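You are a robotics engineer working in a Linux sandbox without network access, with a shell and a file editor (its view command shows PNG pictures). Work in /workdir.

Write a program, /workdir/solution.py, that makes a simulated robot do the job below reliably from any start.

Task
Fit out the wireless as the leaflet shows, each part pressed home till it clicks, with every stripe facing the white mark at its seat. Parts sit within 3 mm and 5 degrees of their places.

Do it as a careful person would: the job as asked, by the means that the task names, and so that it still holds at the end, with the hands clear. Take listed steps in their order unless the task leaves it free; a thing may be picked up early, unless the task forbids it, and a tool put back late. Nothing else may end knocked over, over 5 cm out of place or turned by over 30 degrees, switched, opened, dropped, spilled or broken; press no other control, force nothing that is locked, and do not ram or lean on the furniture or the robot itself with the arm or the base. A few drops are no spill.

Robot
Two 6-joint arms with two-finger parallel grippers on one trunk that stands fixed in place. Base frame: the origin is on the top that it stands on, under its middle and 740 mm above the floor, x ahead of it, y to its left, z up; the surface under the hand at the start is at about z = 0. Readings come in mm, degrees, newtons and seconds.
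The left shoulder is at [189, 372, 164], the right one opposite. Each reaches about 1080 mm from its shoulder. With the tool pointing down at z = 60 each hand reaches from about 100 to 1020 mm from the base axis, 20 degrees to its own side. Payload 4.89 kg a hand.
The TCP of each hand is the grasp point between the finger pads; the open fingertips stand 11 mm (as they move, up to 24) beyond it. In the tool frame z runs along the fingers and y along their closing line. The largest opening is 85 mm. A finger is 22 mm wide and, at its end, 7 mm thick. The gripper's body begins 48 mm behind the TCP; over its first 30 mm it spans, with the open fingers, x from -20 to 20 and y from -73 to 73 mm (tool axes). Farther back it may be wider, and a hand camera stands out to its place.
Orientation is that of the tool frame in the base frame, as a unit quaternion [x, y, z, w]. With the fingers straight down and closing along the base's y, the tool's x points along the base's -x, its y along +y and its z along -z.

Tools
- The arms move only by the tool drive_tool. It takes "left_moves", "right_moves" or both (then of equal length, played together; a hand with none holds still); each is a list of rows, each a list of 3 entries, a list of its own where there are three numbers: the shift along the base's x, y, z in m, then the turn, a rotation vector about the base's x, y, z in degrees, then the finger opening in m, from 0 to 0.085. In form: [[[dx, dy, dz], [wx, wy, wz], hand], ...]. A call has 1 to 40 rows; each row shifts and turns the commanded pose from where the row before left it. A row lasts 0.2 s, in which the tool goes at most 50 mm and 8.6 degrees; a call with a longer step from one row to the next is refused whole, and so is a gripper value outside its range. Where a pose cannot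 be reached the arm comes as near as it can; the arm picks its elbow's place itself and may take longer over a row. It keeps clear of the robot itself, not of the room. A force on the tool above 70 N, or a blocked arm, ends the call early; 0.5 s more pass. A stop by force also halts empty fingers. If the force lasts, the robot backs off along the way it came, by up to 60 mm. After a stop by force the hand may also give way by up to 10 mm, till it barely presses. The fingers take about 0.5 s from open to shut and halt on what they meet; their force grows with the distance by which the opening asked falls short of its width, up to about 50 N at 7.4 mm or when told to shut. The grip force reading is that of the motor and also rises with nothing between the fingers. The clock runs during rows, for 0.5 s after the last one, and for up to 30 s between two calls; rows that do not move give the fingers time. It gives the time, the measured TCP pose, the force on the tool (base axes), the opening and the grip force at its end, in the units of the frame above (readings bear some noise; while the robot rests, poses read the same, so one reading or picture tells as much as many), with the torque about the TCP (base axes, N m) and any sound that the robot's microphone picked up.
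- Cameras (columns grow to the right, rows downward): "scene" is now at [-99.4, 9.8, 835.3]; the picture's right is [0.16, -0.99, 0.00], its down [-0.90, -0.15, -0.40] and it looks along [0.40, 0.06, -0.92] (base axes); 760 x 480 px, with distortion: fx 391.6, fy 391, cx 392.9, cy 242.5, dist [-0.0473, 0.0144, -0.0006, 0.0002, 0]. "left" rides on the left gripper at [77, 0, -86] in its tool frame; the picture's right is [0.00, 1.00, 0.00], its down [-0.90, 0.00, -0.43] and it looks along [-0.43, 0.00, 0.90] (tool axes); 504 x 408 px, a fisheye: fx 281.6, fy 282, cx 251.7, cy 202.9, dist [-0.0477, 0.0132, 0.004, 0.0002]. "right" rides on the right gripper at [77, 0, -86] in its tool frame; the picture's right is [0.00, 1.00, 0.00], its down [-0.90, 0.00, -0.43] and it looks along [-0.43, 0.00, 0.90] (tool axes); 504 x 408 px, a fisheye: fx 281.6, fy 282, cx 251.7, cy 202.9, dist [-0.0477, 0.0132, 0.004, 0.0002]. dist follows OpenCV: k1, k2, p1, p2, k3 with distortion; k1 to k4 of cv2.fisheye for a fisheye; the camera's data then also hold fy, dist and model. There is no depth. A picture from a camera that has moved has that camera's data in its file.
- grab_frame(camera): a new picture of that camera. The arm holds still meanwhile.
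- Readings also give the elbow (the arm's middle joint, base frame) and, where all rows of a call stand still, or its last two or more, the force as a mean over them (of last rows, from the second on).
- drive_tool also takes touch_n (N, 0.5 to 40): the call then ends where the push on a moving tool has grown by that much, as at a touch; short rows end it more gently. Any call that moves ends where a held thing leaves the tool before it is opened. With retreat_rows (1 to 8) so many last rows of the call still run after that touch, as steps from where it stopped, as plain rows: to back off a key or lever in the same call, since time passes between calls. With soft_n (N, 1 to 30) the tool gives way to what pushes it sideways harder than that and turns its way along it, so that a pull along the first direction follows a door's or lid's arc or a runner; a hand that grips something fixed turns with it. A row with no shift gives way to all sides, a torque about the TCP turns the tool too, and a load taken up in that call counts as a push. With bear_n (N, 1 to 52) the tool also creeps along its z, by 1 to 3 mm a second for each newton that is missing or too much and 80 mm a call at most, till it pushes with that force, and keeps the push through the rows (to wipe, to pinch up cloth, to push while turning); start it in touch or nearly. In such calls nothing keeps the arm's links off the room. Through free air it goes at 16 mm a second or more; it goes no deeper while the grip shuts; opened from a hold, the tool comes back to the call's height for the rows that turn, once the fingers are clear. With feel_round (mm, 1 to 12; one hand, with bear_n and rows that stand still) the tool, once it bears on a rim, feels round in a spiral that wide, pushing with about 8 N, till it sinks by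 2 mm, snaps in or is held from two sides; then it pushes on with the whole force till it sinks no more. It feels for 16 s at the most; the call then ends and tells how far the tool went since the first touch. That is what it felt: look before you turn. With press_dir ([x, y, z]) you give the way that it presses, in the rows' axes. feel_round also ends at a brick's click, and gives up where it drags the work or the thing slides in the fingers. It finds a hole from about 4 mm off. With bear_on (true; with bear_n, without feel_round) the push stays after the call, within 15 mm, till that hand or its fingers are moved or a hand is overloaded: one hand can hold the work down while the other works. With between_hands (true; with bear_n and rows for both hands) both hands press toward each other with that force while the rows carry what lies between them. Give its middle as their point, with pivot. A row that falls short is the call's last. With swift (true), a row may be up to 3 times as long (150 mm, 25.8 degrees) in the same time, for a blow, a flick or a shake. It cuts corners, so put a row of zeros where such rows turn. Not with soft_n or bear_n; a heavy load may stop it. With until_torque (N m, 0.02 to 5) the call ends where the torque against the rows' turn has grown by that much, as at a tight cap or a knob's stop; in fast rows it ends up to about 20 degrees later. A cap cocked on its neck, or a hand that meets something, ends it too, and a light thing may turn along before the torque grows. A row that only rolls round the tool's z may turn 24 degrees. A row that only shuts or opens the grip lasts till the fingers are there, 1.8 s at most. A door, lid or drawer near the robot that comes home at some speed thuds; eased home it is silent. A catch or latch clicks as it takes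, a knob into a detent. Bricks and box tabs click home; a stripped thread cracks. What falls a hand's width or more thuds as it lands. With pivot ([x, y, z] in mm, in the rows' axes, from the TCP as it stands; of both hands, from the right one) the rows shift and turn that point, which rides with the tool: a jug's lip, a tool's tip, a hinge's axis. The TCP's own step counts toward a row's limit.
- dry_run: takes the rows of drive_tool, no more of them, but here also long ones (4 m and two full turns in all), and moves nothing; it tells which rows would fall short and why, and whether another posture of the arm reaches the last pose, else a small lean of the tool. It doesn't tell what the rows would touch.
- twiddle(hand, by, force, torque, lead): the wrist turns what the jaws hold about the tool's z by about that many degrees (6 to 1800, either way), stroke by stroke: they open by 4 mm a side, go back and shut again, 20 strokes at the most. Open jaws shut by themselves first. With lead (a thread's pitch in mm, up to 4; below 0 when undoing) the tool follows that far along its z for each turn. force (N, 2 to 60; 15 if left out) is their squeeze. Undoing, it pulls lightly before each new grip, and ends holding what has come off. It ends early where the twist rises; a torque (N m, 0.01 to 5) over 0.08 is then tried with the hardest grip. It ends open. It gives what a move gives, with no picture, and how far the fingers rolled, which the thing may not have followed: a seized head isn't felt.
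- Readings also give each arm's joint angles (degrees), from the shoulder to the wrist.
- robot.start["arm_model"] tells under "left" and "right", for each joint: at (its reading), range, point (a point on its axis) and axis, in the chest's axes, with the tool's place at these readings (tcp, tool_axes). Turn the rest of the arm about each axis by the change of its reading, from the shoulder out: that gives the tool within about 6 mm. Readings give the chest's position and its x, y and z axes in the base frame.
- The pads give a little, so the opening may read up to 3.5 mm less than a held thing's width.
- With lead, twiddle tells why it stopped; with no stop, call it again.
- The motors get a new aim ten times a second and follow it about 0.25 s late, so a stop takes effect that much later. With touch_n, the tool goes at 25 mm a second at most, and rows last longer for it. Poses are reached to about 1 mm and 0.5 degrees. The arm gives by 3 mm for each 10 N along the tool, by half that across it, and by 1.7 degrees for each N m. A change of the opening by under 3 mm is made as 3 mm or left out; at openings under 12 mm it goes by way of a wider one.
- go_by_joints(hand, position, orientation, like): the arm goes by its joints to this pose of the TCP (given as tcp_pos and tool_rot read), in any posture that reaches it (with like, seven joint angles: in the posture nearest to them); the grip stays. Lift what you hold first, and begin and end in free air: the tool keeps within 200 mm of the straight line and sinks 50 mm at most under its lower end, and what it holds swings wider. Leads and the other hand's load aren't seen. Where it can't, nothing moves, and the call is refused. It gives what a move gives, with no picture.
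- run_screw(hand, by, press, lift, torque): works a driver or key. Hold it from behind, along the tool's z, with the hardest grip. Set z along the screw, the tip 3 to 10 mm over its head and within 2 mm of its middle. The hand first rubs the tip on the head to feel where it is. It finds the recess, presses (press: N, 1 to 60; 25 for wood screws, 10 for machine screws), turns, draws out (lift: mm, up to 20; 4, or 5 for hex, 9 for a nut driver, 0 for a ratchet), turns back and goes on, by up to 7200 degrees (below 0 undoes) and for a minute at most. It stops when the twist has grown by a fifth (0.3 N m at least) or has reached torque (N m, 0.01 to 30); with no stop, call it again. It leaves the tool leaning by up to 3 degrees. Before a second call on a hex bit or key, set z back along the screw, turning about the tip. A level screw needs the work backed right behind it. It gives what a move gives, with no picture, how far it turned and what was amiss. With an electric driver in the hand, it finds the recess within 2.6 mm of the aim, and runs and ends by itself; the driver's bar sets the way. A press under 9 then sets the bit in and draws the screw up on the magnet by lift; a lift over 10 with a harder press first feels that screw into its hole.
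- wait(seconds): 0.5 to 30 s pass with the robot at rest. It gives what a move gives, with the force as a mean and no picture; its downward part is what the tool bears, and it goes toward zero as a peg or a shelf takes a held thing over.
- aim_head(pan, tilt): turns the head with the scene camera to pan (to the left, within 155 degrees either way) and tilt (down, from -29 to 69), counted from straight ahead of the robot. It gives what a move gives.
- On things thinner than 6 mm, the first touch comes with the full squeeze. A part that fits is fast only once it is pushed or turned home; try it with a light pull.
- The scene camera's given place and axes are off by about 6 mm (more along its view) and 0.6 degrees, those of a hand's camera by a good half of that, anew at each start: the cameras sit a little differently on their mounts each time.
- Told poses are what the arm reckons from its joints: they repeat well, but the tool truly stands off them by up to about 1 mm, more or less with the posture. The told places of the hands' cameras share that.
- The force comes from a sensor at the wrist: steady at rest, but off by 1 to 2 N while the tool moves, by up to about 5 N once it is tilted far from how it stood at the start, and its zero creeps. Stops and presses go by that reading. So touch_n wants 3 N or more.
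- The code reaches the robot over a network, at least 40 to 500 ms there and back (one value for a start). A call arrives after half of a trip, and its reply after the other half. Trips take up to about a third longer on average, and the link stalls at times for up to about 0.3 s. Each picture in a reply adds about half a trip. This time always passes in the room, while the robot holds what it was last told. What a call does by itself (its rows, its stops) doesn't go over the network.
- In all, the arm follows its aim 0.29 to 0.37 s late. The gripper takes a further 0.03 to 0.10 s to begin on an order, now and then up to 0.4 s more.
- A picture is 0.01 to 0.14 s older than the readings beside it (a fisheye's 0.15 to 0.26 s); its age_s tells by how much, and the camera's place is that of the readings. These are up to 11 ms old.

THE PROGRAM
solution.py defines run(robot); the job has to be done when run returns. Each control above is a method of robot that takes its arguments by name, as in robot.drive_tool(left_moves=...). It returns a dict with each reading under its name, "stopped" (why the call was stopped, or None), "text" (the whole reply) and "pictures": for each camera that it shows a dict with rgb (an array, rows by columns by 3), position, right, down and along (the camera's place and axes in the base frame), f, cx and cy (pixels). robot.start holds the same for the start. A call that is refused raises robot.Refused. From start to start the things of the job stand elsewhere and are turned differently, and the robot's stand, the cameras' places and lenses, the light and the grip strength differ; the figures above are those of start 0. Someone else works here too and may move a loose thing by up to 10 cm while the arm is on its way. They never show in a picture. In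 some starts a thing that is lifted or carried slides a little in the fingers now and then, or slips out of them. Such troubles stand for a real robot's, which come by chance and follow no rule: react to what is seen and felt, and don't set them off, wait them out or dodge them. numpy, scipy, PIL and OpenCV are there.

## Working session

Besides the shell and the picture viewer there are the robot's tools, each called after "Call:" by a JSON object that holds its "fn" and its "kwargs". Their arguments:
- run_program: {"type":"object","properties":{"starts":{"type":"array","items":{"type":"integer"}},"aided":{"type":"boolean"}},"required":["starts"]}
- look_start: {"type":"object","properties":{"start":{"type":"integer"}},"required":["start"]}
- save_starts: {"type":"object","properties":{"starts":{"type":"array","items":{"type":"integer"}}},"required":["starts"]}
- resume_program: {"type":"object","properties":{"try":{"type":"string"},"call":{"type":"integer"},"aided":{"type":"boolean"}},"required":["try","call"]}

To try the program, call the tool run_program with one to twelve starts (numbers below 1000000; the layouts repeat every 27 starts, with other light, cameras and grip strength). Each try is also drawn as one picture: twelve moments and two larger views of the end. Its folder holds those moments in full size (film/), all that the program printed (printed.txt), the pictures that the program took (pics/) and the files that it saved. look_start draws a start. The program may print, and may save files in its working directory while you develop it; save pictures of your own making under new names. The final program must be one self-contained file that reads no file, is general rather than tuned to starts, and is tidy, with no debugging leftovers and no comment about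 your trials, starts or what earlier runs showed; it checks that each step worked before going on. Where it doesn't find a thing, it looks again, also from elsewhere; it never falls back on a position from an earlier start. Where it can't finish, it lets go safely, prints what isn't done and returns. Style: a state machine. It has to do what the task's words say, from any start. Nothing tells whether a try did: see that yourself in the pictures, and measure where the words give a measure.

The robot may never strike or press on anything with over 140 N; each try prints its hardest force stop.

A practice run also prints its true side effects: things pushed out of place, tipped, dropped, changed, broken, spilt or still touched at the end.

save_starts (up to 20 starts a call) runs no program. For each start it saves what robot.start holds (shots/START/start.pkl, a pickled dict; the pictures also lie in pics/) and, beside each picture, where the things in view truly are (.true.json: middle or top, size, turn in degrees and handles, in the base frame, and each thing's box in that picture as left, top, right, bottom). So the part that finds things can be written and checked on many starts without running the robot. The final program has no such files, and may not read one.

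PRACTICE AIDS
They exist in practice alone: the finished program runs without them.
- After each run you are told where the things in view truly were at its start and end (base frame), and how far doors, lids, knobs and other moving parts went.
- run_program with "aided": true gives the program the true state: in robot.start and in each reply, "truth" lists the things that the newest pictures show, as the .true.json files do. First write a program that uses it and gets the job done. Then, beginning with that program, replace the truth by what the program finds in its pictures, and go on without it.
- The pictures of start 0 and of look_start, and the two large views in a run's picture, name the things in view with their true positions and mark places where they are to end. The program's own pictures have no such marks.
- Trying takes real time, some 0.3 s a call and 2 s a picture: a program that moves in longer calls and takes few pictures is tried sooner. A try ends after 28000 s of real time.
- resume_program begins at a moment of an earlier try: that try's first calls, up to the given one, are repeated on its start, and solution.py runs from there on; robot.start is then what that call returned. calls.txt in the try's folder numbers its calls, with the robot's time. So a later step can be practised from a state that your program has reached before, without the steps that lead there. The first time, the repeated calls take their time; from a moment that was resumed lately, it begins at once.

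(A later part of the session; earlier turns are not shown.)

View /workdir/v/a.png

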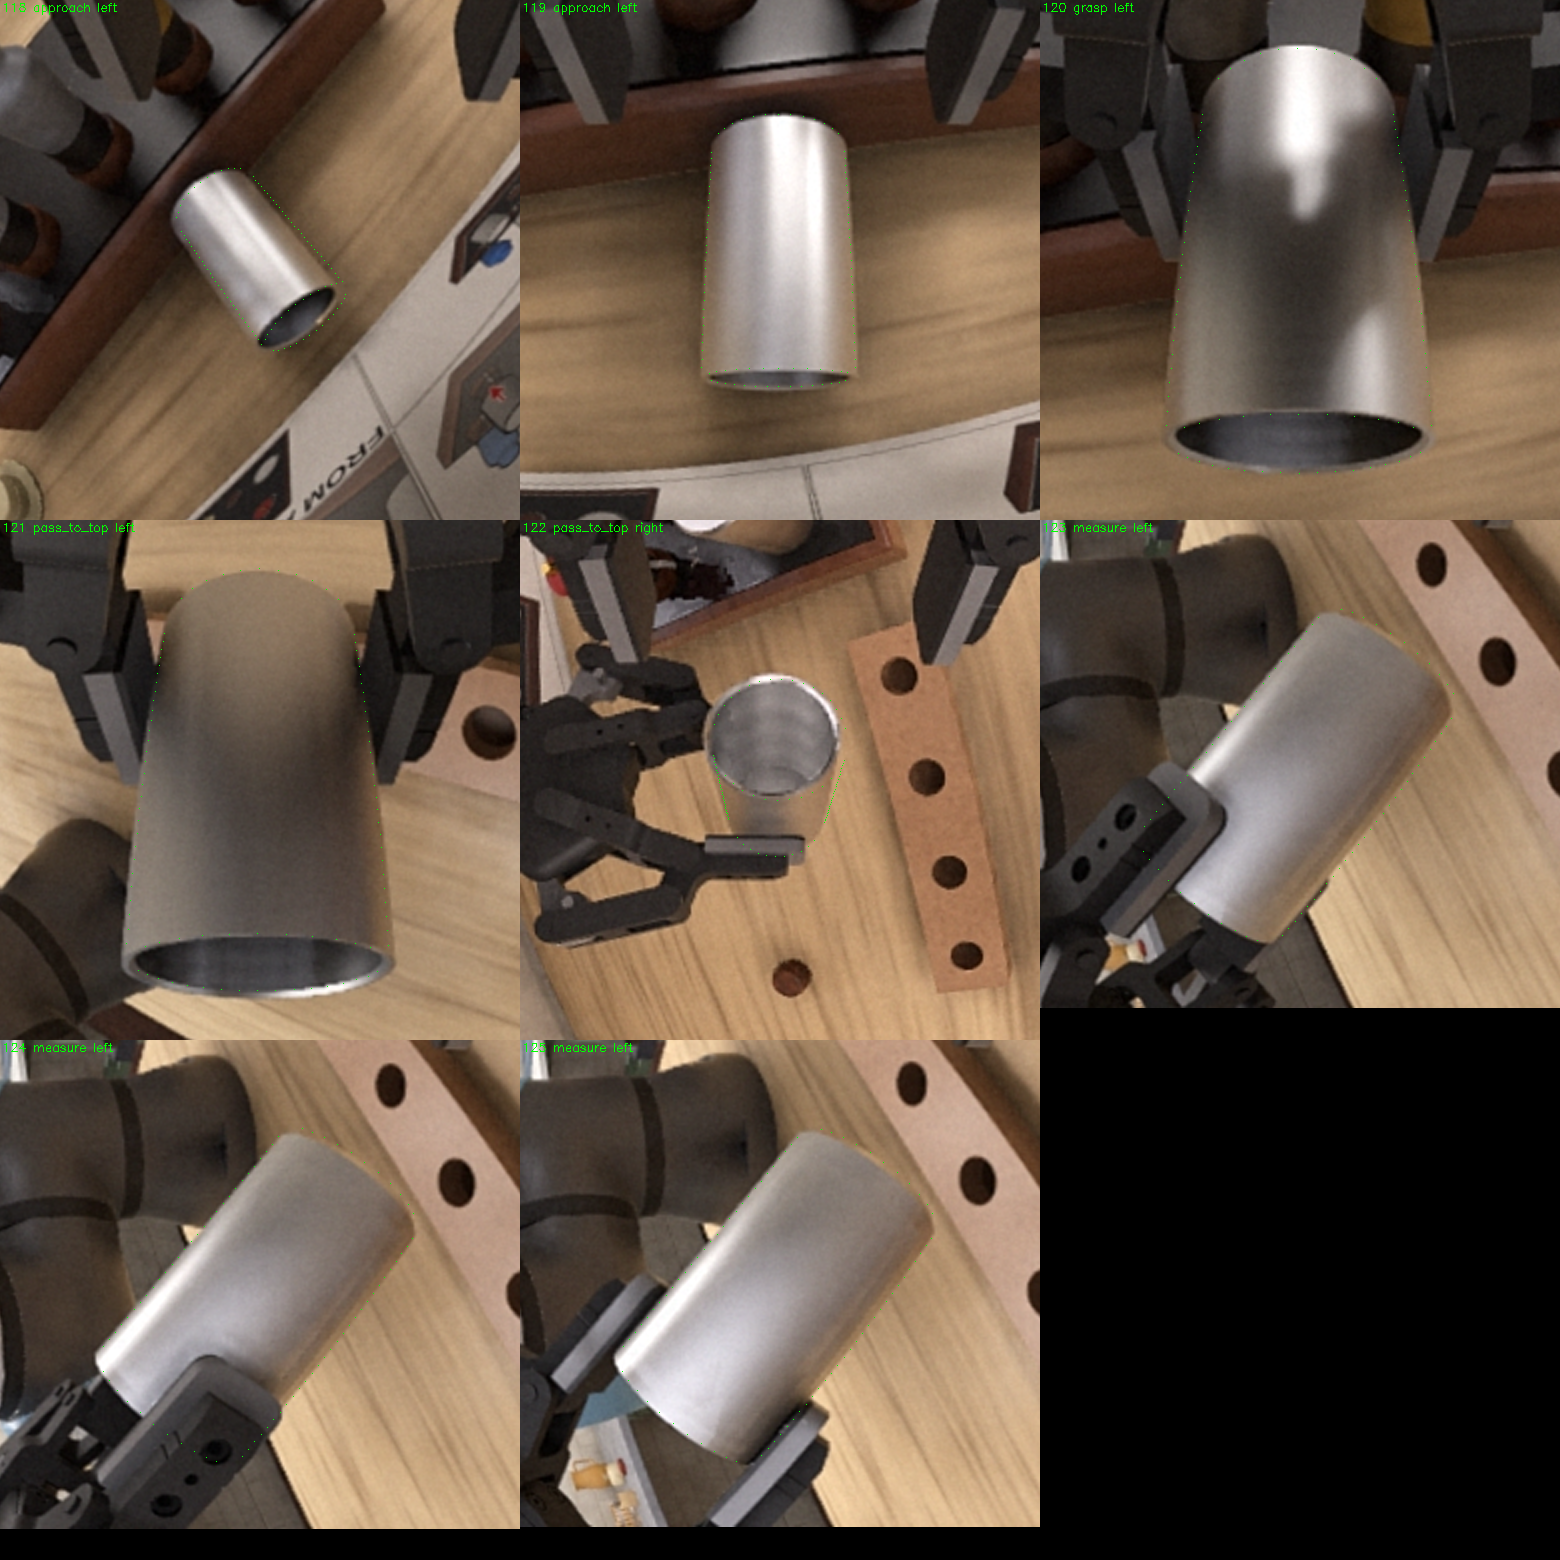

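```bash
cd /workdir && cat src/i_bench.py src/ia_fallen.py src/k_lookout.py
```

```text
# ---------------------------------------------------------------- the bench

WHOLE_BENCH, WITHIN_REACH = (-45, 790, -900, 900), (-45, 700, -900, 900)
WORLD = np.eye(4)
RACK_TOP = 22.0
BACK_BESIDE = 490.0  # how far ahead the arms may go beside the bench, where nothing is known of the room


def rack(count):
    """A rack with so many holes; its frame stands at one of the middle ones."""
    holes = (np.arange(count) - 1) * 60.0
    inside, rims, spare = (np.concatenate([ring(radius, 6, (x, 0)) for x in xs]) for radius, xs in
                           ((6, holes), (15, holes), (4, [holes[0] - 60, holes[-1] + 60])))
    top = border(count * 30 - 8, 20) + [holes.mean(), 0]
    pattern = [(inside, DARK, 1.0), (rims, DARK, -0.8), (spare, DARK, -0.2), (top, "rack", 0.2), (top, WOODEN, 0.1)]
    return Fixture(pattern, RACK_TOP, np.arange(0, 180, 4.0),
                   lambda pose: [box(pose, [holes.mean(), 0, RACK_TOP / 2], [count * 60 - 5, 50, RACK_TOP])])


def leaflet_solids(pose):
    board = pose @ shift([0, -96, 0]) @ turn(X * -27)
    return [box(board, [0, 48, 150], [424, 100, 300]), box(pose, [0, 0, 0], [424, 196, 12])]


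@dataclass(eq=False)
class Fixture:
    """A thing on the bench that is to be left alone."""
    pattern: list
    height: float  # at which it is mapped
    yaws: np.ndarray
    solids: callable


LEAFLET = Fixture([(patch((-200, 200), (-90, -50), 13), PALE + " black", 0.3),
                   (patch((-205, 205), (-93, -93), 10), PALE, 0.5), (patch((-205, 205), (-108, -102), 6), PALE, -0.5),
                   (np.concatenate([patch((x, x), (-92, -72)) for x in (-204, 204)]), PALE, 0.3),
                   (np.concatenate([patch((x, x), (-92, -72)) for x in (-222, 222)]), WOODEN, 0.3)],
                  2.0, np.arange(-130, -49, 4.0), leaflet_solids)
COFFER = Fixture([(patch((-62, 62), (-37, 37), 12), "red brown", 1.0), (border(80, 55), "red", -0.6)],
                 55.0, np.arange(0, 180, 10.0), lambda pose: [box(pose, [0, 0, 35], [160, 110, 70])])
RACKS = [rack(4), rack(3)]
FIXTURES = [[LEAFLET], [COFFER], RACKS]


def case_solids(pose):
    return ([box(pose, [0, 0, PLATE / 2], [318, 188, PLATE])]
            + [cylinder(pose @ shift([x, y, 0]), PLATE, SOCKET_TOP, 19) for x, y in SOCKETS]
            + [cylinder(pose @ shift([x, y, 0]), PLATE, 66, 5) for x, y in SHAFTS])


@dataclass(eq=False)
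class Part:
    kind: Kind
    pose: np.ndarray = None  # where it was last seen to rest; None while it is held or lost
    seat: np.ndarray = None  # its pose in the case's frame, once it is seated
    mouth_known: bool = False  # whether the foot of a can's pose is surely its open end

    @property
    def middle(self):
        return self.kind.middle(self.pose)

    @property
    def mouth_unknown(self):
        return self.kind is CAN and not self.mouth_known

    @property
    def toppled(self):
        return self.pose is not None and self.kind.askew(self.pose) > 40

    @property
    def astray(self):
        """Whether it has toppled, or rests on some other thing."""
        if self.pose is None:
            return False
        usual = self.kind.resting(*self.kind.place_of(self.pose))
        return self.kind.askew(self.pose) > 15 or self.middle[2] > self.kind.middle(usual)[2] + 5

    def distance(self, point):
        return 150.0 if self.pose is None else np.linalg.norm(self.middle - point)

    def seen_at(self, pose):
        self.mouth_known &= self.distance(self.kind.middle(pose)) < 25
        turned = self.mouth_known and pose[:3, 2] @ self.pose[:3, 2] < 0
        self.pose = self.kind.end_for_end(pose) if turned else pose

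    def shows_in(self, view, least=FAINTLY):
        """Whether the view shows it where it was last seen."""
        return fit_and_score(self.kind, [(view, WORLD)], self.pose, (2, 2, 2, 3, 3))[0] > least


class Bench:
    """What is known of the bench and the things on it."""

    def __init__(self):
        self.right, self.left, self.back = -540.0, 540.0, 680.0
        self.edges = (self.right, self.left)
        self.unexplored = [box(WORLD, [670, 0, 135], [400, 3000, 270]), box(WORLD, [0, 0, 0], [3000, 3000, 140])]
        self.case, self.fixtures, self.parts, self.beyond = None, {}, [], []

    def make_room_for(self, balls):
        """Widens the room so that it holds these balls, which are known to stand free."""
        low, high = bounds(balls)
        self.right, self.left = min(self.right, low[1] - 16), max(self.left, high[1] + 16)
        self.back = max(self.back, high[0] + 16)

    def tall_things(self):
        """The boxes that may hide a part."""
        case = [] if self.case is None else case_solids(self.case)[:1]
        return case + [thing.solids(pose)[0] for thing, pose in self.fixtures.items() if thing not in RACKS]

    def things(self, but=()):
        solids = [] if self.case is None else case_solids(self.case)
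        for thing, pose in self.fixtures.items():
            solids += thing.solids(pose)
        for part in self.parts:
            pose = part.pose if part.seat is None else self.case @ part.seat
            if pose is not None and part not in but:
                solids += part.kind.solids(pose)
        return solids

    def walls(self):
        """The bench's top first, then the bounds of the room."""
        centres = [[0, 0, -2000], [0, self.right - 2000, 0], [0, self.left + 2000, 0], [self.back + 2000, 0, 0]]
        centres += [[BACK_BESIDE + 2000, edge + 2000 * np.sign(edge), 0] for edge in self.edges]
        return [box(WORLD, centre, [4000] * 3) for centre in centres]

    def solids(self, but=()):
        return self.walls() + self.unexplored + self.things(but)

    def find_edges(self, chart):
        """Widens the room to the sides as far as the chart shows the wooden top."""
        front = (chart.cells[0, :, 0] > 150) & (chart.cells[0, :, 0] < 520)
        seen = chart.seen[:, front].sum(1)
        wooden = chart.layer("wood rack")[:, front].sum(1) / np.maximum(seen, 1)
        gain = np.cumsum(np.where(seen > 10, wooden - 0.45, -0.2))
        ys = chart.cells[:, 0, 1]
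        right, left = ys[np.argmin(np.where(ys < 0, gain, np.inf))], ys[np.argmax(np.where(ys > 0, gain, -np.inf))]
        self.edges = (min(self.edges[0], right + 10), max(self.edges[1], left - 10))
        self.right, self.left = min(self.right, self.edges[0]), max(self.left, self.edges[1])
        self.beyond = [box(WORLD, [0, y, 0], [4000, 2000, 1000]) for y in (right - 985, left + 985)]

    def find_fixtures(self, views, things):
        """Finds the things in their order; the racks, which look alike, in the order that fits both best."""
        self.fixtures = {}
        for alike in things:
            chart = Map(views, alike[0].height, WHOLE_BENCH, 4, self.tall_things())
            if alike == [LEAFLET]:
                self.find_edges(chart)
            else:
                chart.erase(self.things() + self.beyond, 1.0)
            tries = [list(locate(copy.deepcopy(chart), order)) for order in itertools.permutations(alike)]
            for _, thing, pose in max(tries, key=lambda found: sum(each[0] for each in found)):
                self.fixtures[thing] = pose

    def find_parts(self, views, area, wanted, blank=()):
        """Sets the poses of those of the wanted parts that the views show, the plainest first, and returns them."""
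        wanted, found = [part for part in wanted if not part.astray], []
        chart = Map(views, 18.0, area, 2.5, self.tall_things())
        chart.erase(self.things(but=wanted) + TRUNK + self.beyond + list(blank), 1.0)

        def look_for(kind):
            hints = [part.pose for part in wanted if part.kind is kind and part.pose is not None]
            return search(kind, chart, views, hints)

        best = {kind: look_for(kind) for kind in {part.kind for part in wanted}}
        while wanted:
            kind = max(best, key=lambda kind: best[kind][0] * (1.0 if kind.lies else 0.6))
            score, pose = best.pop(kind)
            middle = kind.middle(pose)
            part = min((part for part in wanted if part.kind is kind), key=lambda part: part.distance(middle))
            wanted.remove(part)
            if score > (0.7 if part.distance(middle) < 25 or part.pose is None else 0.95):
                part.seen_at(pose)
                found.append(part)
                chart.erase([cylinder(pose, 0, kind.length, kind.radius)], 3.0)
            for other in {part.kind for part in wanted}:
                if other is kind or np.linalg.norm(other.middle(best[other][1]) - middle) < 75:
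                    best[other] = look_for(other)
        return found

    def loose_parts(self):
        return [part for part in self.parts if part.seat is None]

    def find_parts_near(self, view, point, reach=150.0, blank=()):
        wanted = [part for part in self.loose_parts() if part.distance(point) <= reach]
        wanted = [part for part in wanted if part.pose is None or part.distance(point) < 5 or view.shows(part.middle)]
        strays = [part for part in wanted if part.astray and part.shows_in(view)]
        return strays + self.find_parts([view], area_round(point, reach), wanted, blank)


def area_round(point, reach):
    return point[0] - reach, min(point[0] + reach, WITHIN_REACH[1]), point[1] - reach, point[1] + reach


def locate(chart, things):
    """The score, the thing and its pose for each of the things that the chart shows; each is then erased from it."""
    for thing in things:
        score, (x, y, yaw) = chart.best(thing.pattern, 8 if thing in RACKS else 12, thing.yaws)
        if score > 0.5:
            pose = upright([x, y, 0], yaw)
            chart.erase(thing.solids(pose), 1.0)
            yield score, thing, pose


def search(kind, chart, views, hints):
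    """The best score for this kind of part, by its colours and its outline, and the pose that has it.

    The hints are poses at which such a part was seen before.
    """
    def judge(guess, trust, colour_score=None):
        near = best_views(views, transform(guess, [0 * Z, Z * kind.length]), 2)
        pose, share = fit_resting(kind, near, guess)
        if colour_score is None:
            colour_score = chart.scores(kind.pattern, np.array([kind.place_of(pose)]))[0]
        score = colour_score + trust * share * (colour_score > 0.15)
        if kind in (GREY, CLEAR) and shows_anode(near[0], pose) != (kind is CLEAR):
            score -= 0.5
        if kind is KNOB:
            score -= 1 - share  # a rack's hole has its colour, but not its outline
        if kind is DIAL:
            pose, contrast = dial_turned(near[0], pose)
            score += min(contrast, 0.4) - 0.15
        return score, pose

    yaws = np.arange(0, 360, 12.0) if kind.lies or kind.striped else np.array([0, 15.0])
    fits, tried = [judge(hint, 0.8) for hint in hints], []
    while len(tried) < 3:
        score, place = chart.best(kind.pattern, 7, yaws, but=tried)
        fits.append(judge(kind.resting(*place), 0.5, score) if score > 0.3 else (score, kind.resting(*place)))
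        tried.append(place)
        if score + 0.4 < max(fit[0] for fit in fits) or score < 0.45:
            break
    return max(fits, key=lambda fit: fit[0])


def best_views(views, points, count):
    """The views that show the points best: from near by and from above."""
    def flaw(view):
        sight = view.eye - points.mean(0)
        return np.linalg.norm(sight) + 4 * angle_between(sight, Z) + 1000 * np.mean(~view.shows(points))

    return sorted(views, key=flaw)[:count]


# ---------------------------------------------------------------- parts that have fallen

LEVELS = (0.0, RACK_TOP, PLATE, SOCKET_TOP)  # on which they may come to rest


def colour_spots(kind, views, area, things):
    """Points in space, off the things, where the views agree on the part's colour; the likeliest first."""
    cells = np.array([grid(np.arange(*area[:2], 7.0), np.arange(*area[2:], 7.0), z) for z in range(10, 91, 10)])
    likely, seen = np.zeros((2, *cells.shape[:3]), np.float32)
    for view in views:
        near = np.linalg.norm(cells - view.eye, axis=3) < 1.6 * view.eye[2]
        pixels = view.project(cells[near])
        shown = view.shows(cells[near], pixels)
        likely[near] += shown * lookup(view.layer(kind.fillings[-1][1]), pixels)
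        seen[near] += shown
    likely = np.array([cv2.blur(level, (3, 3)) - cv2.blur(level, (17, 17)) for level in likely / np.maximum(seen, 2)])
    points = cells.reshape(-1, 3)[np.argsort(-likely, axis=None)[:min(4000, np.sum(likely > 0.15))]]
    points = points[solid_gap(np.insert(points, 3, 0, 1)[:, None], things) > 6]
    while len(points):
        yield points[0]
        points = points[np.linalg.norm(points[:, :2] - points[0, :2], axis=1) > 40]


@lru_cache(1)
def stances(kind):
    """The ways in which a fallen part may rest on a level, or lean on something, round the origin."""
    slopes = (0, -12, 12, -25, 25) if kind.lies else (kind.side_lean - 90,)
    poses = [kind.resting(0, 0, yaw, slope) for slope in slopes for yaw in range(0, 360, 15)]
    poses = [shift(pose[:3, 2] * [along, along, 0]) @ pose for pose in poses
             for along in (np.arange(-0.4, 0.41, 0.1) * kind.length if kind.lies else [0])]
    on_end = [kind.resting(x, y, 0, lean - kind.lean) for lean in (90, -90) for x, y in [(0, 0), *ring(8, 6)]]
    return np.array(poses + on_end)


def fit_fallen(kind, views, spot, solids):
    """How plainly the views show the part at this spot, resting in any way on the solids; and its pose."""
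    def judge(guess):
        score, pose = fit_and_score(kind, sightings, guess, (5, 5, 6, 7, 7))
        gap = solid_gap(place_balls(pose, kind.skin), solids)[0]
        if gap < -8:  # it has slid onto some known thing
            return 0.0, pose
        tipped = 0 if kind.lies else abs(kind.askew(pose) - kind.askew(guess))
        return score - 0.02 * max(abs(gap) - 3, 0) - 0.005 * tipped, pose

    sightings = [(view, WORLD) for view in best_views(views, spot[None], 4)]
    guesses = np.concatenate([shift([*spot[:2], level]) @ stances(kind) for level in LEVELS])
    guesses = guesses[np.argsort(-colour_fits(kind, sightings, guesses))[:600]]
    guesses = guesses[np.abs(solid_gap(place_balls(guesses, kind.skin), solids)) < 7]
    fits = map(judge, unlike(kind, guesses, 14) if kind.lies else guesses[:40])
    return max(fits, key=lambda fit: fit[0], default=(0.0, shift(spot)))


def unlike(kind, poses, count):
    """The first of the poses, less those that lie nearly like one before them."""
    ends, chosen = place_balls(poses, np.array([[0, 0, 0, 0], [0, 0, kind.length, 0]])), []
    for i in range(len(poses)):
        if len(chosen) < count and np.all(np.linalg.norm(ends[chosen] - ends[i], axis=2).max(1) > 14):
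            chosen.append(i)
    return poses[chosen]


# ---------------------------------------------------------------- looking round

SURVEY_HEIGHT = 370.0
FROM_ABOVE = np.concatenate([[-Z], leaning(15, range(0, 360, 60)), leaning(30, range(30, 360, 60))])
FROM_ABOVE_COSTS = 30 * angle_between(FROM_ABOVE, -Z)


class Lookout:
    """Takes the hand cameras where they are needed, and keeps what is known of the bench up to date."""

    def __init__(self, body, bench):
        self.body, self.bench, self.prints = body, bench, []

    def view_of(self, target, distances, sights=FROM_ABOVE, costs=FROM_ABOVE_COSTS, arms=None):
        goals = self.body.viewpoints(arms or self.body.arms, target, distances, sights, costs)
        return self.body.look(self.body.travel_to_any(goals, rest=3))

    def views_round(self, target, distance):
        """Views of a point from three sides, as far as they can be had."""
        views, asides = [], np.array([0, -25, 25, -50, 50])
        for side in (60, 180, 300):
            sights = np.concatenate([leaning(lean, side + asides) for lean in (34, 20)])
            with contextlib.suppress(NoWay):
                views.append(self.view_of(target, [distance], sights, np.add.outer([0, 700], 12 * abs(asides)).ravel()))
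        return views

    def tour(self):
        """Views that between them show the whole bench, each taken where it adds most to those before."""
        body, solids = self.body, self.bench.solids()
        cells = grid(np.arange(0, 661, 30), np.arange(-780, 781, 30), 20).reshape(-1, 3)
        need = np.where(np.abs(cells[:, 1]) < 660, 2.0, 0.7)

        def worth(eye):
            return np.clip((55 - angle_between(eye - cells, Z)) / 20, 0, 1)

        views, options = [body.look(arm) for arm in body.arms], []
        for arm, view in zip(body.arms, views):
            need -= np.minimum(need, view.shows(cells) * worth(view.eye))
            dx, dy, dyaw = body.rng.uniform(-1, 1, 3) * [20, 40, 20]
            poses = np.array([frame([x + dx, arm.side * y + dy, SURVEY_HEIGHT], -Z, heading(yaw + dyaw))
                              for x in (160, 250, 340, 430) for y in range(-40, 700, 90) for yaw in range(0, 360, 45)])
            q = arm.reach(poses)
            fingers = View(arm.camera, view.picture, place_balls(arm.pose, hand_balls(arm.width))[0]).blocked < 160
            for i in in_order(arm.travel_cost(q), lambda batch: arm.fits(q[batch], solids, TRANSIT_GAP)):
                eye = poses[i] @ arm.camera.mount
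                links = np.concatenate([link_balls(arm.hand, q[i])[0], COLUMN_BALLS])
                shown = arm.camera.would_show(eye, cells, links, fingers)
                options.append((arm, poses[i], q[i], shown * worth(eye[:3, 3])))
        for _ in range(11):
            gains = [np.minimum(shown, need).sum() / (1 + arm.travel_cost(q) / 2500) for arm, _, q, shown in options]
            if max(gains, default=0) < 15:
                break
            arm, pose, _, _ = options.pop(int(np.argmax(gains)))
            try:
                body.travel(arm, pose)
            except NoWay:
                continue
            views.append(body.look(arm))
            need -= np.minimum(need, views[-1].shows(cells) * worth(views[-1].eye))
        return views

    def calibrate(self):
        """Has each camera look at the sockets, turned three ways, and corrects its seat. Returns the views."""
        body, bench, views = self.body, self.bench, []
        for arm in body.arms:
            goals = first(60, body.viewpoints([arm], bench.case[:3, 3] + 60 * Z, [250], FROM_ABOVE, FROM_ABOVE_COSTS))
            for roll in (0, -120, 120):
                goals.sort(key=lambda goal: abs(arm.reach(goal[1])[0, 5] - roll)
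                           + 2 * angle_between(goal[1][:3, :3] @ arm.camera.line_of_sight, -Z))
                views.append(body.look(body.travel_to_any(goals, rest=3)))
        case = fit_case(views, bench.case, [socket_landmark(*socket) for socket in SOCKETS], [], 26, calibrate=True)
        if case is None:
            raise Trouble("the sockets were not made out")
        bench.case, self.prints = case, learn_prints(views, case, case_solids(case)[1:])
        return views

    def landmarks(self):
        """What can be seen of the case's marks, and what may stand in front of them."""
        bench = self.bench
        seated = [part for part in bench.parts if part.seat is not None]
        free = [socket for socket in SOCKETS if not any(np.allclose(part.seat[:2, 3], socket) for part in seated)]
        solids = [solid for part in seated for solid in part.kind.solids(bench.case @ part.seat)]
        solids += [box(bench.case, [x, y, PLATE + 6], [28, 28, 12]) for x, y in SOCKETS]
        return self.prints + [socket_landmark(*socket) for socket in free], solids

    def case_stayed(self, view, held=()):
        """Whether the view shows the case about where it was, or shows too little to tell; its pose is refined."""
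        marks, solids = self.landmarks()
        solids += list(held)
        if sum(mark.in_sight(view, self.bench.case, solids) for mark in marks) < 3:
            return True
        case = fit_case([view], self.bench.case, marks, solids, 6)
        if case is not None:
            self.bench.case = case
        return case is not None

    def find_case_again(self):
        """Finds the case anew, from above, after it was moved."""
        bench = self.bench
        x, y, yaw = *bench.case[:2, 3], bearing(bench.case[:3, 0])
        arms = [arm for arm in self.body.arms if not len(arm.load)]
        for offset in ([0, 0, 0], [-60, 70, 0], [-60, -70, 0]):
            view = self.view_of(np.array([x, y, PLATE]) + offset, [350], arms=arms)
            chart = Map([view], PLATE, (x - 340, x + 340, y - 340, y + 340), 5)
            place = chart.best(CASE_PATTERN, 15, yaw + np.arange(-64, 65, 8))[1]
            before, bench.case = bench.case, upright([place[0], place[1], 0], place[2])
            case = fit_case([view], bench.case, *self.landmarks(), 26)
            bench.case = before if case is None else case
            if case is not None:
                return
        raise Trouble("the case was not found again")

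    def find_fallen(self, part, views, area):
        """Has a close look at the likeliest spots for a part that may rest in any way, and sets its pose."""
        bench, kind = self.bench, part.kind
        things, spots = bench.things(but=[part]), [] if part.pose is None else [part.middle]
        spots += first(7, colour_spots(kind, views, area, things + TRUNK + bench.beyond))
        fit, best = partial(fit_fallen, kind, solids=bench.walls()[:1] + things), PLAINLY
        for rough, guess in sorted((fit(views, spot) for spot in spots), key=lambda each: -each[0])[:3]:
            if rough < best - 0.08 or best > PLAINLY and part.distance(kind.middle(guess)) < 10:
                continue
            score, pose = fit(self.views_round(kind.middle(guess), 220) + views, kind.middle(guess))
            print('fallen', np.round(kind.middle(guess)), round(rough, 2), '->', np.round(kind.middle(pose)), round(score, 2), round(kind.askew(pose)))  # DEV
            if score > best:
                best, part.pose, part.mouth_known = score, pose, False
                part.pose = pose if part.astray else kind.resting(*kind.place_of(pose))

    def find_mouth(self, can):
        """Looks at a can's ends, if that can be done, and turns its pose so that the open one is its foot."""
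        darkness, things = [], self.bench.things(but=[can])
        ends = sorted((can.pose, CAN.end_for_end(can.pose)), key=lambda end: np.linalg.norm(end[:2, 3] - [300, 0]))
        for end in ends:
            side = bearing(-end[:3, 2]) + np.array([0, -25, 25])
            sights = np.concatenate([leaning(lean, side) for lean in (40, 30, 22)])
            disc = transform(end, np.insert(ring(14, 6), 2, 0, 1))
            hidden = [any(thing.hides(end[:3, 3] - 250 * sight, disc).any() for thing in things) for sight in sights]
            costs = np.where(hidden, np.inf, np.repeat([0, 300, 900], 3))
            try:
                view = self.view_of(end[:3, 3], [200, 250], sights, costs)
            except NoWay:
                continue
            before = can.middle
            if can not in self.bench.find_parts_near(view, before) or can.distance(before) > 25:
                return
            end = can.pose if can.pose[:3, 2] @ end[:3, 2] > 0 else CAN.end_for_end(can.pose)
            darkness.append((mouth_darkness(view, end), end))
            if not 0.2 < darkness[-1][0] < 0.9:
                break
        if darkness:
            dark, end = max(darkness, key=lambda each: each[0])
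            can.pose, can.mouth_known = end if dark > 0.45 or len(darkness) > 1 else CAN.end_for_end(end), True
```

```bash
cd /workdir && sed -n 1,290p src/m_job.py
```

```text
# ---------------------------------------------------------------- the job

@dataclass
class Step:
    """A part and its seat, as the leaflet shows them."""
    kind: Kind
    place: str
    foot: tuple  # where the part's foot ends, in the case's frame
    entry: float  # how far above that it first meets its seat
    fetches: Part = None  # if the step is only to bring this part nearer

    @property
    def seat(self):
        return shift(self.foot)


def plug_step(kind, place, socket):
    return Step(kind, place, (*SOCKETS[socket], SOCKET_TOP - BASE_LOW), BASE_LOW)


STEPS = [plug_step(RED, "V1", 0), plug_step(GOLD, "V2", 1), plug_step(GREY, "V3", 2),
         plug_step(BLUE, "V5", 4), plug_step(CLEAR, "V4", 3),
         plug_step(GREEN, "LONG", 5), plug_step(ORANGE, "MEDIUM", 6),
         Step(CAN, "LONG", (*SOCKETS[5], PLATE), 67), Step(CAN, "MEDIUM", (*SOCKETS[6], PLATE), 67),
         Step(DIAL, "its shaft", (*SHAFTS[0], 54), 12),
         Step(KNOB, "VOLUME", (*SHAFTS[1], 54), 12), Step(KNOB, "TONE", (*SHAFTS[2], 54), 12)]
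MOST_TROUBLES = 10  # for one step
IN_SEAT = 4.5  # a part that comes this near to its seat has surely gone in
MAYBE_IN_SEAT = 9.5  # one that is stopped up to here may have, if it has slid down in the fingers
DETENT = 1.5  # how far above its seat a part stands before the click
KEY_PLAY = 15.7  # how far a plug turns to each side in its socket before the click


class Job:
    """The state machine: each state is a method that returns the next one."""

    def __init__(self, robot):
        self.bench = Bench()
        self.body = Body(robot, self.bench)
        self.lookout = Lookout(self.body, self.bench)
        self.bench.parts = [Part(step.kind) for step in STEPS]
        self.to_do, self.done, self.fetched = list(STEPS), [], []
        self.step = self.part = self.hold = self.arm = self.grip = None
        self.last_seen = self.seat_tool = self.free_force = self.trouble = self.stuck = None
        self.only_moving = self.surely_in = self.has_swung = False
        self.troubles = self.searches = self.moves = self.misses = 0
        self.empty_places, self.fallen = [], set()  # places where a part was not; kinds that may rest in any way

    def run(self):
        state = self.start
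        while state:
            try:
                state = state()
            except (Trouble, self.body.robot.Refused) as trouble:
                print(f"{state.__name__}: {trouble}")
                self.troubles += 1
                if isinstance(trouble, Lost):
                    self.lose_part()
                self.trouble, self.stuck = trouble, state
                state = self.finish if self.troubles > MOST_TROUBLES + 5 else self.recover

    # -- getting to know the bench

    def start(self):
        for arm in self.body.arms:
            self.bench.make_room_for(arm.balls()[0])
            self.body.glide(arm, shift(Z * (SURVEY_HEIGHT - arm.pose[2, 3])) @ arm.pose)
        return self.survey

    def survey(self):
        bench = self.bench
        views = self.lookout.tour()
        score, (x, y, yaw) = Map(views, PLATE, WHOLE_BENCH, 5).best(CASE_PATTERN, 15, np.arange(0, 360, 8))
        if score < 0.5:
            raise Trouble("the case was not found")
        bench.case = upright([x, y, 0], yaw)
        bench.find_fixtures(views, FIXTURES[:1])
        bench.unexplored = bench.unexplored[LEAFLET in bench.fixtures:]
        views += self.lookout.calibrate()
        bench.find_fixtures(views, FIXTURES)
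        bench.find_parts(views, WITHIN_REACH, bench.parts)
        bench.unexplored = bench.unexplored[:-1]
        return self.plan_ahead

    def plan_ahead(self):
        """Seated valves may bar an arm's swing; a part that would then be hard to reach is fetched first."""
        bench, arms = self.bench, self.body.arms
        for arm in arms:
            arm.find_stop([solid for step in STEPS for solid in step.kind.solids(bench.case @ step.seat)])
        for step, part in zip(STEPS, bench.parts):
            if part.pose is not None and part not in self.fetched and max(arm.stop for arm in arms) > JOINT_LOW[0]:
                above = frame(part.middle, -Z) @ spins([0, 90])
                if not any(arm.at_ease(arm.reach(above), 8).any() for arm in arms):
                    self.to_do.insert(0, replace(step, fetches=part))
                    self.fetched.append(part)
        return self.next_step

    def next_step(self):
        if not self.to_do:
            return self.finish
        self.step = step = self.to_do.pop(0)
        self.troubles = self.searches = self.moves = self.misses = 0
        self.empty_places, self.has_swung = [], False
        self.body.forget_shunned()
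        self.body.left.caution = self.body.right.caution = 0.0
        if step.kind is CAN and not step.fetches and step.place not in [coil.place for coil in self.done]:
            return self.next_step
        seat = transform(self.bench.case, step.foot)
        self.part = step.fetches or min((part for part in self.bench.loose_parts() if part.kind is step.kind),
                                        key=lambda part: part.distance(seat) + 2000 * (part.pose is None))
        self.last_seen = seat if self.part.pose is None else self.part.middle
        return self.approach

    def lose_part(self):
        if self.part.pose is not None:
            self.last_seen = self.part.middle
            self.empty_places.append(cylinder(shift(self.last_seen), -30, 30, 25))
        self.part.pose = None

    def note_fall(self, point):
        """The part may have come to rest in any way, somewhere round this point."""
        self.part.pose = self.part.seat = self.hold = None
        self.last_seen, self.searches = point, 0
        self.fallen.add(self.part.kind)

    def search(self):
        """Looks for the part round where it was last seen, and after that all over the bench."""
        bench, lookout, self.searches = self.bench, self.lookout, self.searches + 1
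        if self.searches % 2:
            target, area = np.append(self.last_seen[:2], PLATE), area_round(self.last_seen, 230)
            views = [lookout.view_of(target, [290])]
            self.check_case(views[0])
            bench.find_parts_near(views[0], self.last_seen, 230, self.empty_places)
            views += lookout.views_round(target, 290) if self.part.kind in self.fallen else []
        else:
            self.raise_hands()
            views, area = lookout.tour(), WITHIN_REACH
            lookout.find_case_again()
            bench.find_fixtures(views, FIXTURES)
            bench.find_parts(views, area, bench.loose_parts(), self.empty_places)
            self.empty_places = []
            if self.part.pose is None:
                self.fallen.add(self.part.kind)
        if self.part.kind in self.fallen:
            lookout.find_fallen(self.part, views, area)
        if self.part.pose is None and not self.searches % 2:
            raise Trouble(f"the {self.part.kind.name} was not found")
        return self.approach

    def check_case(self, view):
        """Makes sure of the case's place. Returns whether it is where it was."""
        stayed = self.lookout.case_stayed(view, self.hold.kind.solids(self.hold.place) if self.hold else ())
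        if not stayed:
            self.lookout.find_case_again()
        return stayed

    # -- picking up

    @property
    def hover(self):
        """How far above its seat a part clears all that stands on the case."""
        tops = [part.seat[2, 3] + part.kind.length for part in self.bench.parts if part.seat is not None]
        return max(tops + [SOCKET_TOP + 20]) + 32 - self.step.foot[2]

    def seatings(self, arm, held, width, any_yaw):
        """Tool poses that seat a part which is held so, and the cost of each."""
        tools = self.bench.case @ self.step.seat @ spins(range(0, 360, 10) if any_yaw else [0]) @ inverse(held)
        return tools, seat_costs(arm, self.bench, tools, width, self.hover)

    def can_seat(self, arm, grip, any_yaw):
        return np.isfinite(self.seatings(arm, inverse(grip.tool), grip.width, any_yaw)[1]).any()

    def plan_pick(self):
        """An arm and a grip that lead on to the seat, or else ones that bring the part into the open."""
        part, kind, arms = self.part, self.part.kind, self.body.arms
        best = partial(plan_pick, bench=self.bench, part=part, favoured=self.grip)
        if self.step.fetches or part.mouth_unknown or part.toppled:
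            plan = None
        elif kind.lies:
            givers = [arm for arm in arms if self.can_seat(arm.other, top_grip(kind, 0), True)]
            plan = givers and best(givers, grips=pick_grips(kind, True, self.has_swung))
        else:
            plan = best(arms, grips=pick_grips(kind, True), useful=partial(self.can_seat, any_yaw=not kind.striped))
        self.only_moving = not plan
        if plan:
            return plan
        grips = turning_grips(part) if part.toppled else pick_grips(kind, False)
        for gap in (2.0, -1.5, -5.0):
            plan = plan or best(arms, grips=grips, least_gap=gap)
        if not plan:
            self.body.forget_shunned()
            raise Lost(f"no grip on the {kind.name}")
        return plan

    def go_over_part(self):
        """Brings a hand over the part, for the best grip to which there is a way."""
        for _ in range(4):
            self.arm, self.grip = self.plan_pick()
            goal = self.part.pose @ self.grip.tool
            self.body.set_opening(self.arm, self.grip.opening)
            with contextlib.suppress(NoWay):
                return self.body.travel(self.arm, goal @ shift(-Z * APPROACH), rest=3, then=goal)
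        raise NoWay(f"no free way to the {self.part.kind.name}")

    def approach(self):
        """Has a close look at the part from where its grip begins; in case of doubt, also from above."""
        bench, part = self.bench, self.part
        if part.pose is None:
            return self.search
        if part.mouth_unknown and not (self.step.fetches or part.astray):
            self.lookout.find_mouth(part)
        self.go_over_part()
        view = self.body.look(self.arm)
        if part not in bench.find_parts_near(view, part.middle) or not part.shows_in(view, SURELY):
            if part not in bench.find_parts_near(self.lookout.view_of(part.middle, [280]), part.middle):
                raise Lost(f"the {part.kind.name} is not where it was")
            self.go_over_part()
        return self.grasp

    def grasp(self):
        body, part, kind = self.body, self.part, self.part.kind
        was_only_moving = self.only_moving
        arm, grip = self.plan_pick()
        goal = part.pose @ grip.tool
        above = goal @ shift(-Z * APPROACH)
        move, rotvec = np.linalg.norm(difference(arm.pose, above), axis=1)
        if arm is not self.arm or move > 45 or rotvec > 35 or self.only_moving > was_only_moving:
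            self.moves += 1
            if self.moves > 3:
                self.moves = 0
                raise Trouble(f"the {kind.name} is seen at another place each time")
            return self.approach
        body.set_opening(arm, grip.opening)
        body.glide(arm, above)
        body.glide(arm, goal @ shift(-Z * 45), rest=1)
        if body.feel(arm, goal, 6) and np.linalg.norm(arm.pose[:3, 3] - goal[:3, 3]) > 3:
            self.miss(arm, goal, f"a finger met something beside the {kind.name}")
        self.hold = take(body, arm, kind, grip, not kind.lies)
        if self.hold is None:
            self.miss(arm, goal, f"the fingers missed the {kind.name}")
        self.last_seen, part.pose = part.middle, None
        body.glide(arm, above, rest=3)
        if self.look_at_hold() < PLAINLY and kind.lies:
            body.glide(arm, shift(Z * 50) @ above)
            return self.find_in_hand
        return self.carry_on()

    def miss(self, arm, goal, why):
        """A grip has failed: it is not tried again, and each third time the part is looked for elsewhere."""
        arm.shunned.append(joint_angles(arm.hand, goal)[0])
        self.misses += 1
        raise Trouble(why) if self.misses % 3 else Lost(why)

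    def carry_on(self):
        """The state that comes next for a part in the hand."""
        hold = self.hold
        if self.only_moving:
            return self.lay_down
        if not hold.kind.lies:
            return self.come_over_seat
        if not hold.from_top:
            return self.pass_to_top
        return self.measure if angle_between(hold.pose[:3, 2], -Z) < 15 else self.pass_back

    def look_at_hold(self):
        """Has the hand's own camera tell how it holds the part. Returns how plainly it shows."""
        hold, view = self.hold, self.body.look(self.hold.arm)
        if hold.kind.lies:
            return hold.refit([view], (1, 1, 4, 3, 3), np.outer([-12, 12, -24, 24], Z))
        score = hold.refit([view], (1.5, 1.5, 0.7, 0.5, 0.5), np.outer([-6, 6], hold.pose[0, :3]))
        if hold.kind is DIAL:
            hold.pose = inverse(hold.arm.pose) @ dial_turned(view, hold.place)[0]
        return score

    def find_in_hand(self):
        axis = self.hold.pose[:3, 2]
        find_in_hand(self.body, self.hold)
        self.has_swung |= angle_between(self.hold.pose[:3, 2], axis) > 20
        return self.carry_on()

    # -- from hand to hand

    def pass_part(self, grips, to_top):
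        giver = self.hold.arm
        self.hold = pass_on(self.body, self.hold, grips, to_top)
        self.body.glide(giver, giver.pose @ shift(-Z * APPROACH), rest=1)

    def pass_to_top(self):
```

```bash
cd /workdir && sed -n 290,560p src/m_job.py
```

```text
    def pass_to_top(self):
        """The other hand takes the part by its top; if the stripe is known, so that it can seat it."""
        hold, taker = self.hold, self.hold.arm.other
        side = bearing(inverse(hold.pose)[:3, 2])
        grips = [top_grip(hold.kind, side + roll) for roll in range(0, 360, 30)]
        for grip, roll in zip(grips, range(0, 360, 30)):
            grip.cost = 4 * abs(np.cos(np.radians(roll)))
        for spin in spins((-6, 6)) if hold.stripe_known else ():
            grips = [grip for grip in grips if self.can_seat(taker, replace(grip, tool=spin @ grip.tool), False)]
        self.pass_part(grips, True)
        return self.measure

    def pass_back(self):
        """The other hand takes the part by its foot, so that it can be taken anew or laid down."""
        kind, ways = self.hold.kind, itertools.product(range(0, 360, 30), (False, True))
        self.pass_part([cross_grip(kind, foot_height(kind), side, flip) for side, flip in ways], False)
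        return self.pass_to_top if self.troubles <= MOST_TROUBLES else self.lay_down

    def measure(self):
        measure(self.body, self.hold)
        return self.come_over_seat

    def lay_down(self):
        """Lays the part on free wood."""
        body, hold, arm = self.body, self.hold, self.hold.arm
        if hold.from_top and hold.kind.lies:
            return self.pass_back
        places = plan_resting(arm, self.bench, hold.kind, hold.pose)
        body.travel_to_any((arm, shift(Z * APPROACH) @ place @ inverse(hold.pose)) for place in places)
        body.feel(arm, shift(-Z * (APPROACH + 6)) @ arm.pose, 4)
        self.part.pose, self.hold = hold.kind.resting(*hold.kind.place_of(hold.place)), None
        self.part.mouth_known = False
        let_go(body, arm, 16)
        body.glide(arm, arm.pose @ shift(-Z * APPROACH))
        body.forget_shunned()
        self.troubles += 1
        if self.step.fetches or self.troubles > MOST_TROUBLES:
            return self.next_step
        if not hold.kind.lies:
            self.note_fall(self.part.middle)
        return self.approach

    # -- seating

    def come_over_seat(self):
        body, hold, arm = self.body, self.hold, self.hold.arm
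        tools, costs = self.seatings(arm, hold.pose, hold.width, not hold.kind.striped)
        if not np.isfinite(costs).any():
            self.troubles += 1
            return self.pass_back if hold.kind.lies else self.lay_down
        self.seat_tool = inverse(self.bench.case) @ tools[costs.argmin()]
        body.travel(arm, self.over_seat(self.hover), rest=3, then=self.over_seat(0))
        if not self.check_case(body.look(arm)):
            self.troubles += 1
            return self.come_over_seat if self.troubles <= MOST_TROUBLES else self.recover
        return self.lower

    def over_seat(self, height):
        return shift(Z * height) @ self.bench.case @ self.seat_tool

    def height_over_seat(self):
        return self.hold.arm.pose[2, 3] - self.over_seat(0)[2, 3]

    def lower(self):
        """Lowers the part by feel till it stands in its seat."""
        body, arm, name, entry = self.body, self.hold.arm, self.hold.kind.name, self.step.entry
        if body.feel(arm, self.over_seat(entry + 12), 7):
            raise Trouble(f"the {name} met something above its seat")
        body.run_rows(arm, [], rest=1)
        if not self.lookout.case_stayed(body.look(arm), self.hold.kind.solids(self.hold.place)) and self.troubles < 2:
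            raise Trouble("the case is not where it was")
        body.settle(arm, self.over_seat(entry + 12))
        body.heard, self.free_force, self.surely_in = "", arm.force, False
        for _ in range(3):
            height = self.height_over_seat()
            body.feel(arm, shift(-Z * (height + 4)) @ arm.pose, 5)
            print('touch at', round(self.height_over_seat(), 1), arm.force, body.heard)  # DEV
            if body.clicked() or not IN_SEAT < self.height_over_seat() < height - 1:
                break
        if body.clicked():
            return self.press
        on_rim = self.height_over_seat() > (MAYBE_IN_SEAT if self.hold.kind.lies else IN_SEAT)
        return self.feel_round if on_rim else self.align

    def feel_round(self):
        """Feels for the seat round where the part has met its rim."""
        body, arm, height = self.body, self.hold.arm, self.height_over_seat()
        body.run_rows(arm, [], rest=3, bear_n=10, feel_round=6, press_dir=[0, 0, -1])
        print('felt', round(self.height_over_seat(), 1), np.round(arm.pose[:2, 3] - self.over_seat(0)[:2, 3], 1), body.heard)  # DEV
        if body.clicked():
            return self.press
        if self.height_over_seat() > MAYBE_IN_SEAT:
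            raise Trouble(f"the {self.hold.kind.name} does not go in")
        self.surely_in = self.height_over_seat() < height - 5
        return self.align

    def align(self):
        """Turns the stripe to the mark; after the click that can't be done."""
        self.surely_in |= self.height_over_seat() < IN_SEAT or self.hold.kind is CAN
        if self.hold.kind.striped:
            self.body.ease_off(self.hold.arm, self.free_force)
            return self.centre_key if self.hold.kind.plugs else self.turn_dial
        return self.press

    def centre_key(self):
        """Feels how far the plug's key lets it turn to each side, and turns it to the middle of that play."""
        body, arm = self.body, self.hold.arm
        axis, start, solids = transform(self.bench.case, self.step.foot), arm.pose, self.bench.solids()
        axis[:2] += (arm.pose - self.over_seat(0))[:2, 3]

        def turned():
            return difference(start, arm.pose)[1][2]

        middles = []
        for way in (1, -1):
            q = joint_angles(arm.hand, shift(axis) @ spins(way * np.array([0, 7, 14, 21])) @ shift(-axis) @ start)
            if not np.all(np.ptp(q, 0) < 60) or not arm.fits(q, solids, 1.0, hand_balls(arm.width)).all():
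                continue
            if (body.swivel(arm, axis, 9 * way - turned(), 3.0, rest=1, until_torque=0.3)
                    and body.swivel(arm, axis, 14 * way, 0.4, rest=1, until_torque=0.3)):
                raise Trouble(f"the {self.hold.kind.name}'s key is not in its keyway")
            middles.append(turned() - way * KEY_PLAY)
            print('key', round(turned(), 1), np.round(arm.force - self.free_force, 1))  # DEV
            self.surely_in = True
        print('keymid', round(np.mean(middles or [0.0]), 1))  # DEV
        body.swivel(arm, axis, np.mean(middles or [0.0]) - turned(), rest=3)
        return self.press

    def bear_on_skirt(self):
        """Takes the dial anew with the fingertips on its skirt; if it slid under the push, it would also roll."""
        body, hold, arm = self.body, self.hold, self.hold.arm
        place = hold.place
        place[2, 3] = self.step.foot[2] + DETENT
        lowest = bounds(place_balls(arm.pose, hand_balls(hold.width)))[0][0, 2]
        let_go(body, arm, 6)
        body.run_rows(arm, [(Z * (place[2, 3] + SKIRT - 1 - lowest) / 3, np.zeros(3))] * 3, rest=1)
        body.set_opening(arm, 0)
        hold.pose = inverse(arm.pose) @ place
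        arm.load = hold.kind.balls(hold.pose)
        print('skirt', round(lowest - place[2, 3] - SKIRT, 1), np.round(arm.force - self.free_force, 1), body.heard)  # DEV

    def turn_dial(self):
        """Turns the dial on its shaft till the hand's camera shows its stripe at the mark."""
        if self.surely_in:
            self.bear_on_skirt()
        for _ in range(4):
            self.look_at_hold()
            off = wrap(bearing(self.bench.case[:3, 0]) - bearing(self.hold.place[:3, 0]))
            print('align', round(off, 1))  # DEV
            if abs(off) < 1.2 or self.body.clicked():
                return self.press
            self.body.swivel(self.hold.arm, self.hold.place[:3, 3], off, rest=3)
        raise Trouble("the dial does not turn to its mark")

    def press(self):
        """Presses the part home and lets it go."""
        body, arm = self.body, self.hold.arm
        clicked = body.push_home(arm, self.free_force, 2.5)
        if not clicked and not self.surely_in:
            raise Shifted(f"the {self.hold.kind.name} does not click")
        self.part.seat, self.hold, self.arm = self.step.seat, None, arm
        let_go(body, arm, RELEASE)
        body.glide(arm, shift(Z * 85) @ arm.pose, rest=1)
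        return self.inspect if clicked else self.tamp

    def tamp(self):
        """Presses on the top of a part that stands in its seat, with the fingers shut."""
        body, arm, kind = self.body, self.arm, self.part.kind
        tools, costs = self.seatings(arm, inverse(frame(Z * (kind.length + fingertip(0) + 12), -Z)), 0, True)
        above = tools[costs.argmin()]
        body.set_opening(arm, 0)
        body.travel(arm, shift(Z * 40) @ above)
        body.feel(arm, shift(-Z * 18) @ above, 5)
        clicked = body.push_home(arm, self.free_force, 6.0)
        body.glide(arm, shift(Z * 60) @ above)
        body.set_opening(arm, 40)
        if not clicked:
            print(f"the {kind.name} does not click")
        return self.inspect if clicked else self.next_step

    def inspect(self):
        """Looks at the seated part, from the side of its mark if that can be done."""
        kind, part = self.part.kind, self.part
        for sides in ((0, -20, 20), (-50, 50), (120, 180, 240)):
            pose = self.bench.case @ part.seat
            leans = (50, 40, 25) if kind.lies else (10, 20, 30)
            sights = np.concatenate([leaning(lean, bearing(-pose[:3, 1]) + np.array(sides)) for lean in leans])
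            try:
                view = self.lookout.view_of(transform(pose, Z * min(35, kind.length)), [190, 230], sights,
                                            np.repeat([0, 300, 900], len(sides)))
            except NoWay:
                continue
            self.check_case(view)
            pose = self.bench.case @ part.seat
            fitted, share = fit_outline(kind, [(view, WORLD)], pose, (1, 1, 3, 1, 1))
            turned = stripe_off(kind, view, fitted)
            print('inspect', kind.name, round(share, 2), np.round((inverse(pose) @ fitted)[:3, 3], 1), round(turned, 1))  # DEV
            if share > 0.3:
                if abs(turned) > 5:
                    print(f"Not done: the {kind.name}'s stripe is {abs(turned):.0f} degrees off its mark")
                self.done.append(self.step)
                return self.plan_ahead
        self.note_fall(pose[:3, 3])
        raise Trouble(f"the {kind.name} is not seen in its seat")

    # -- when something goes wrong, and at the end

    def raise_hands(self):
        """Draws each hand that stands low back along its fingers, or straight up from the case."""
        for arm in self.body.arms:
            if solid_gap(arm.balls()[:, ALL_LINKS:], self.bench.solids())[0] < TRANSIT_GAP:
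                near_case = case_solids(self.bench.case)[0].distance(arm.pose[:3, 3] * [1, 1, 0]) < 0
                self.body.glide(arm, shift(Z * self.hover if near_case else -arm.pose[:3, 2] * APPROACH) @ arm.pose)

    def recover(self):
        body, hold = self.body, self.hold
        body.run_rows(body.left, [], rest=2)
        if hold and not len(hold.arm.load):
            self.note_fall(hold.kind.middle(hold.place))
        for arm in body.arms:
            if self.stuck in (self.measure, self.find_in_hand):  # the next look is to have another background
                arm.shunned.append(arm.q)
            if arm.opening == 0 and not (self.hold and self.hold.arm is arm):
                let_go(body, arm, 12 if arm.width > 10 else 40)
        if self.step is None:
            return self.survey if self.troubles <= MOST_TROUBLES else self.finish
        self.raise_hands()
        if self.part.seat is not None:
            return self.next_step
        if self.hold is None:
            return self.approach if self.troubles <= MOST_TROUBLES else self.next_step
        if isinstance(self.trouble, Shifted) and self.troubles <= MOST_TROUBLES:
            return self.find_in_hand if hold.kind.lies else self.lay_down
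        fell_short = any(arm.caution for arm in body.arms)
        no_pass = isinstance(self.trouble, NoWay) and self.stuck == self.pass_to_top and not fell_short
        if self.troubles > MOST_TROUBLES or self.troubles % 3 == 0 or no_pass:
            return self.lay_down
        if not hold.kind.lies:
            self.look_at_hold()
        return self.carry_on()

    def finish(self):
        """Sets down what is still held, takes the hands clear and tells what is not done."""
        try:
            if self.hold:
                arm, self.hold = self.hold.arm, None
                self.body.feel(arm, shift(-Z * arm.pose[2, 3]) @ arm.pose, 4)
                let_go(self.body, arm, 16)
            self.raise_hands()
            for arm in self.body.arms:
                with contextlib.suppress(NoWay):
                    self.body.travel(arm, shift(Z * max(SURVEY_HEIGHT - arm.pose[2, 3], 0)) @ arm.pose)
        except (Trouble, self.body.robot.Refused) as trouble:
            print(f"finish: {trouble}")
        for step in STEPS:
            if step not in self.done:
                print(f"Not done: {step.kind.name} at {step.place}")
        return None


def run(robot):
    Job(robot).run()
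```

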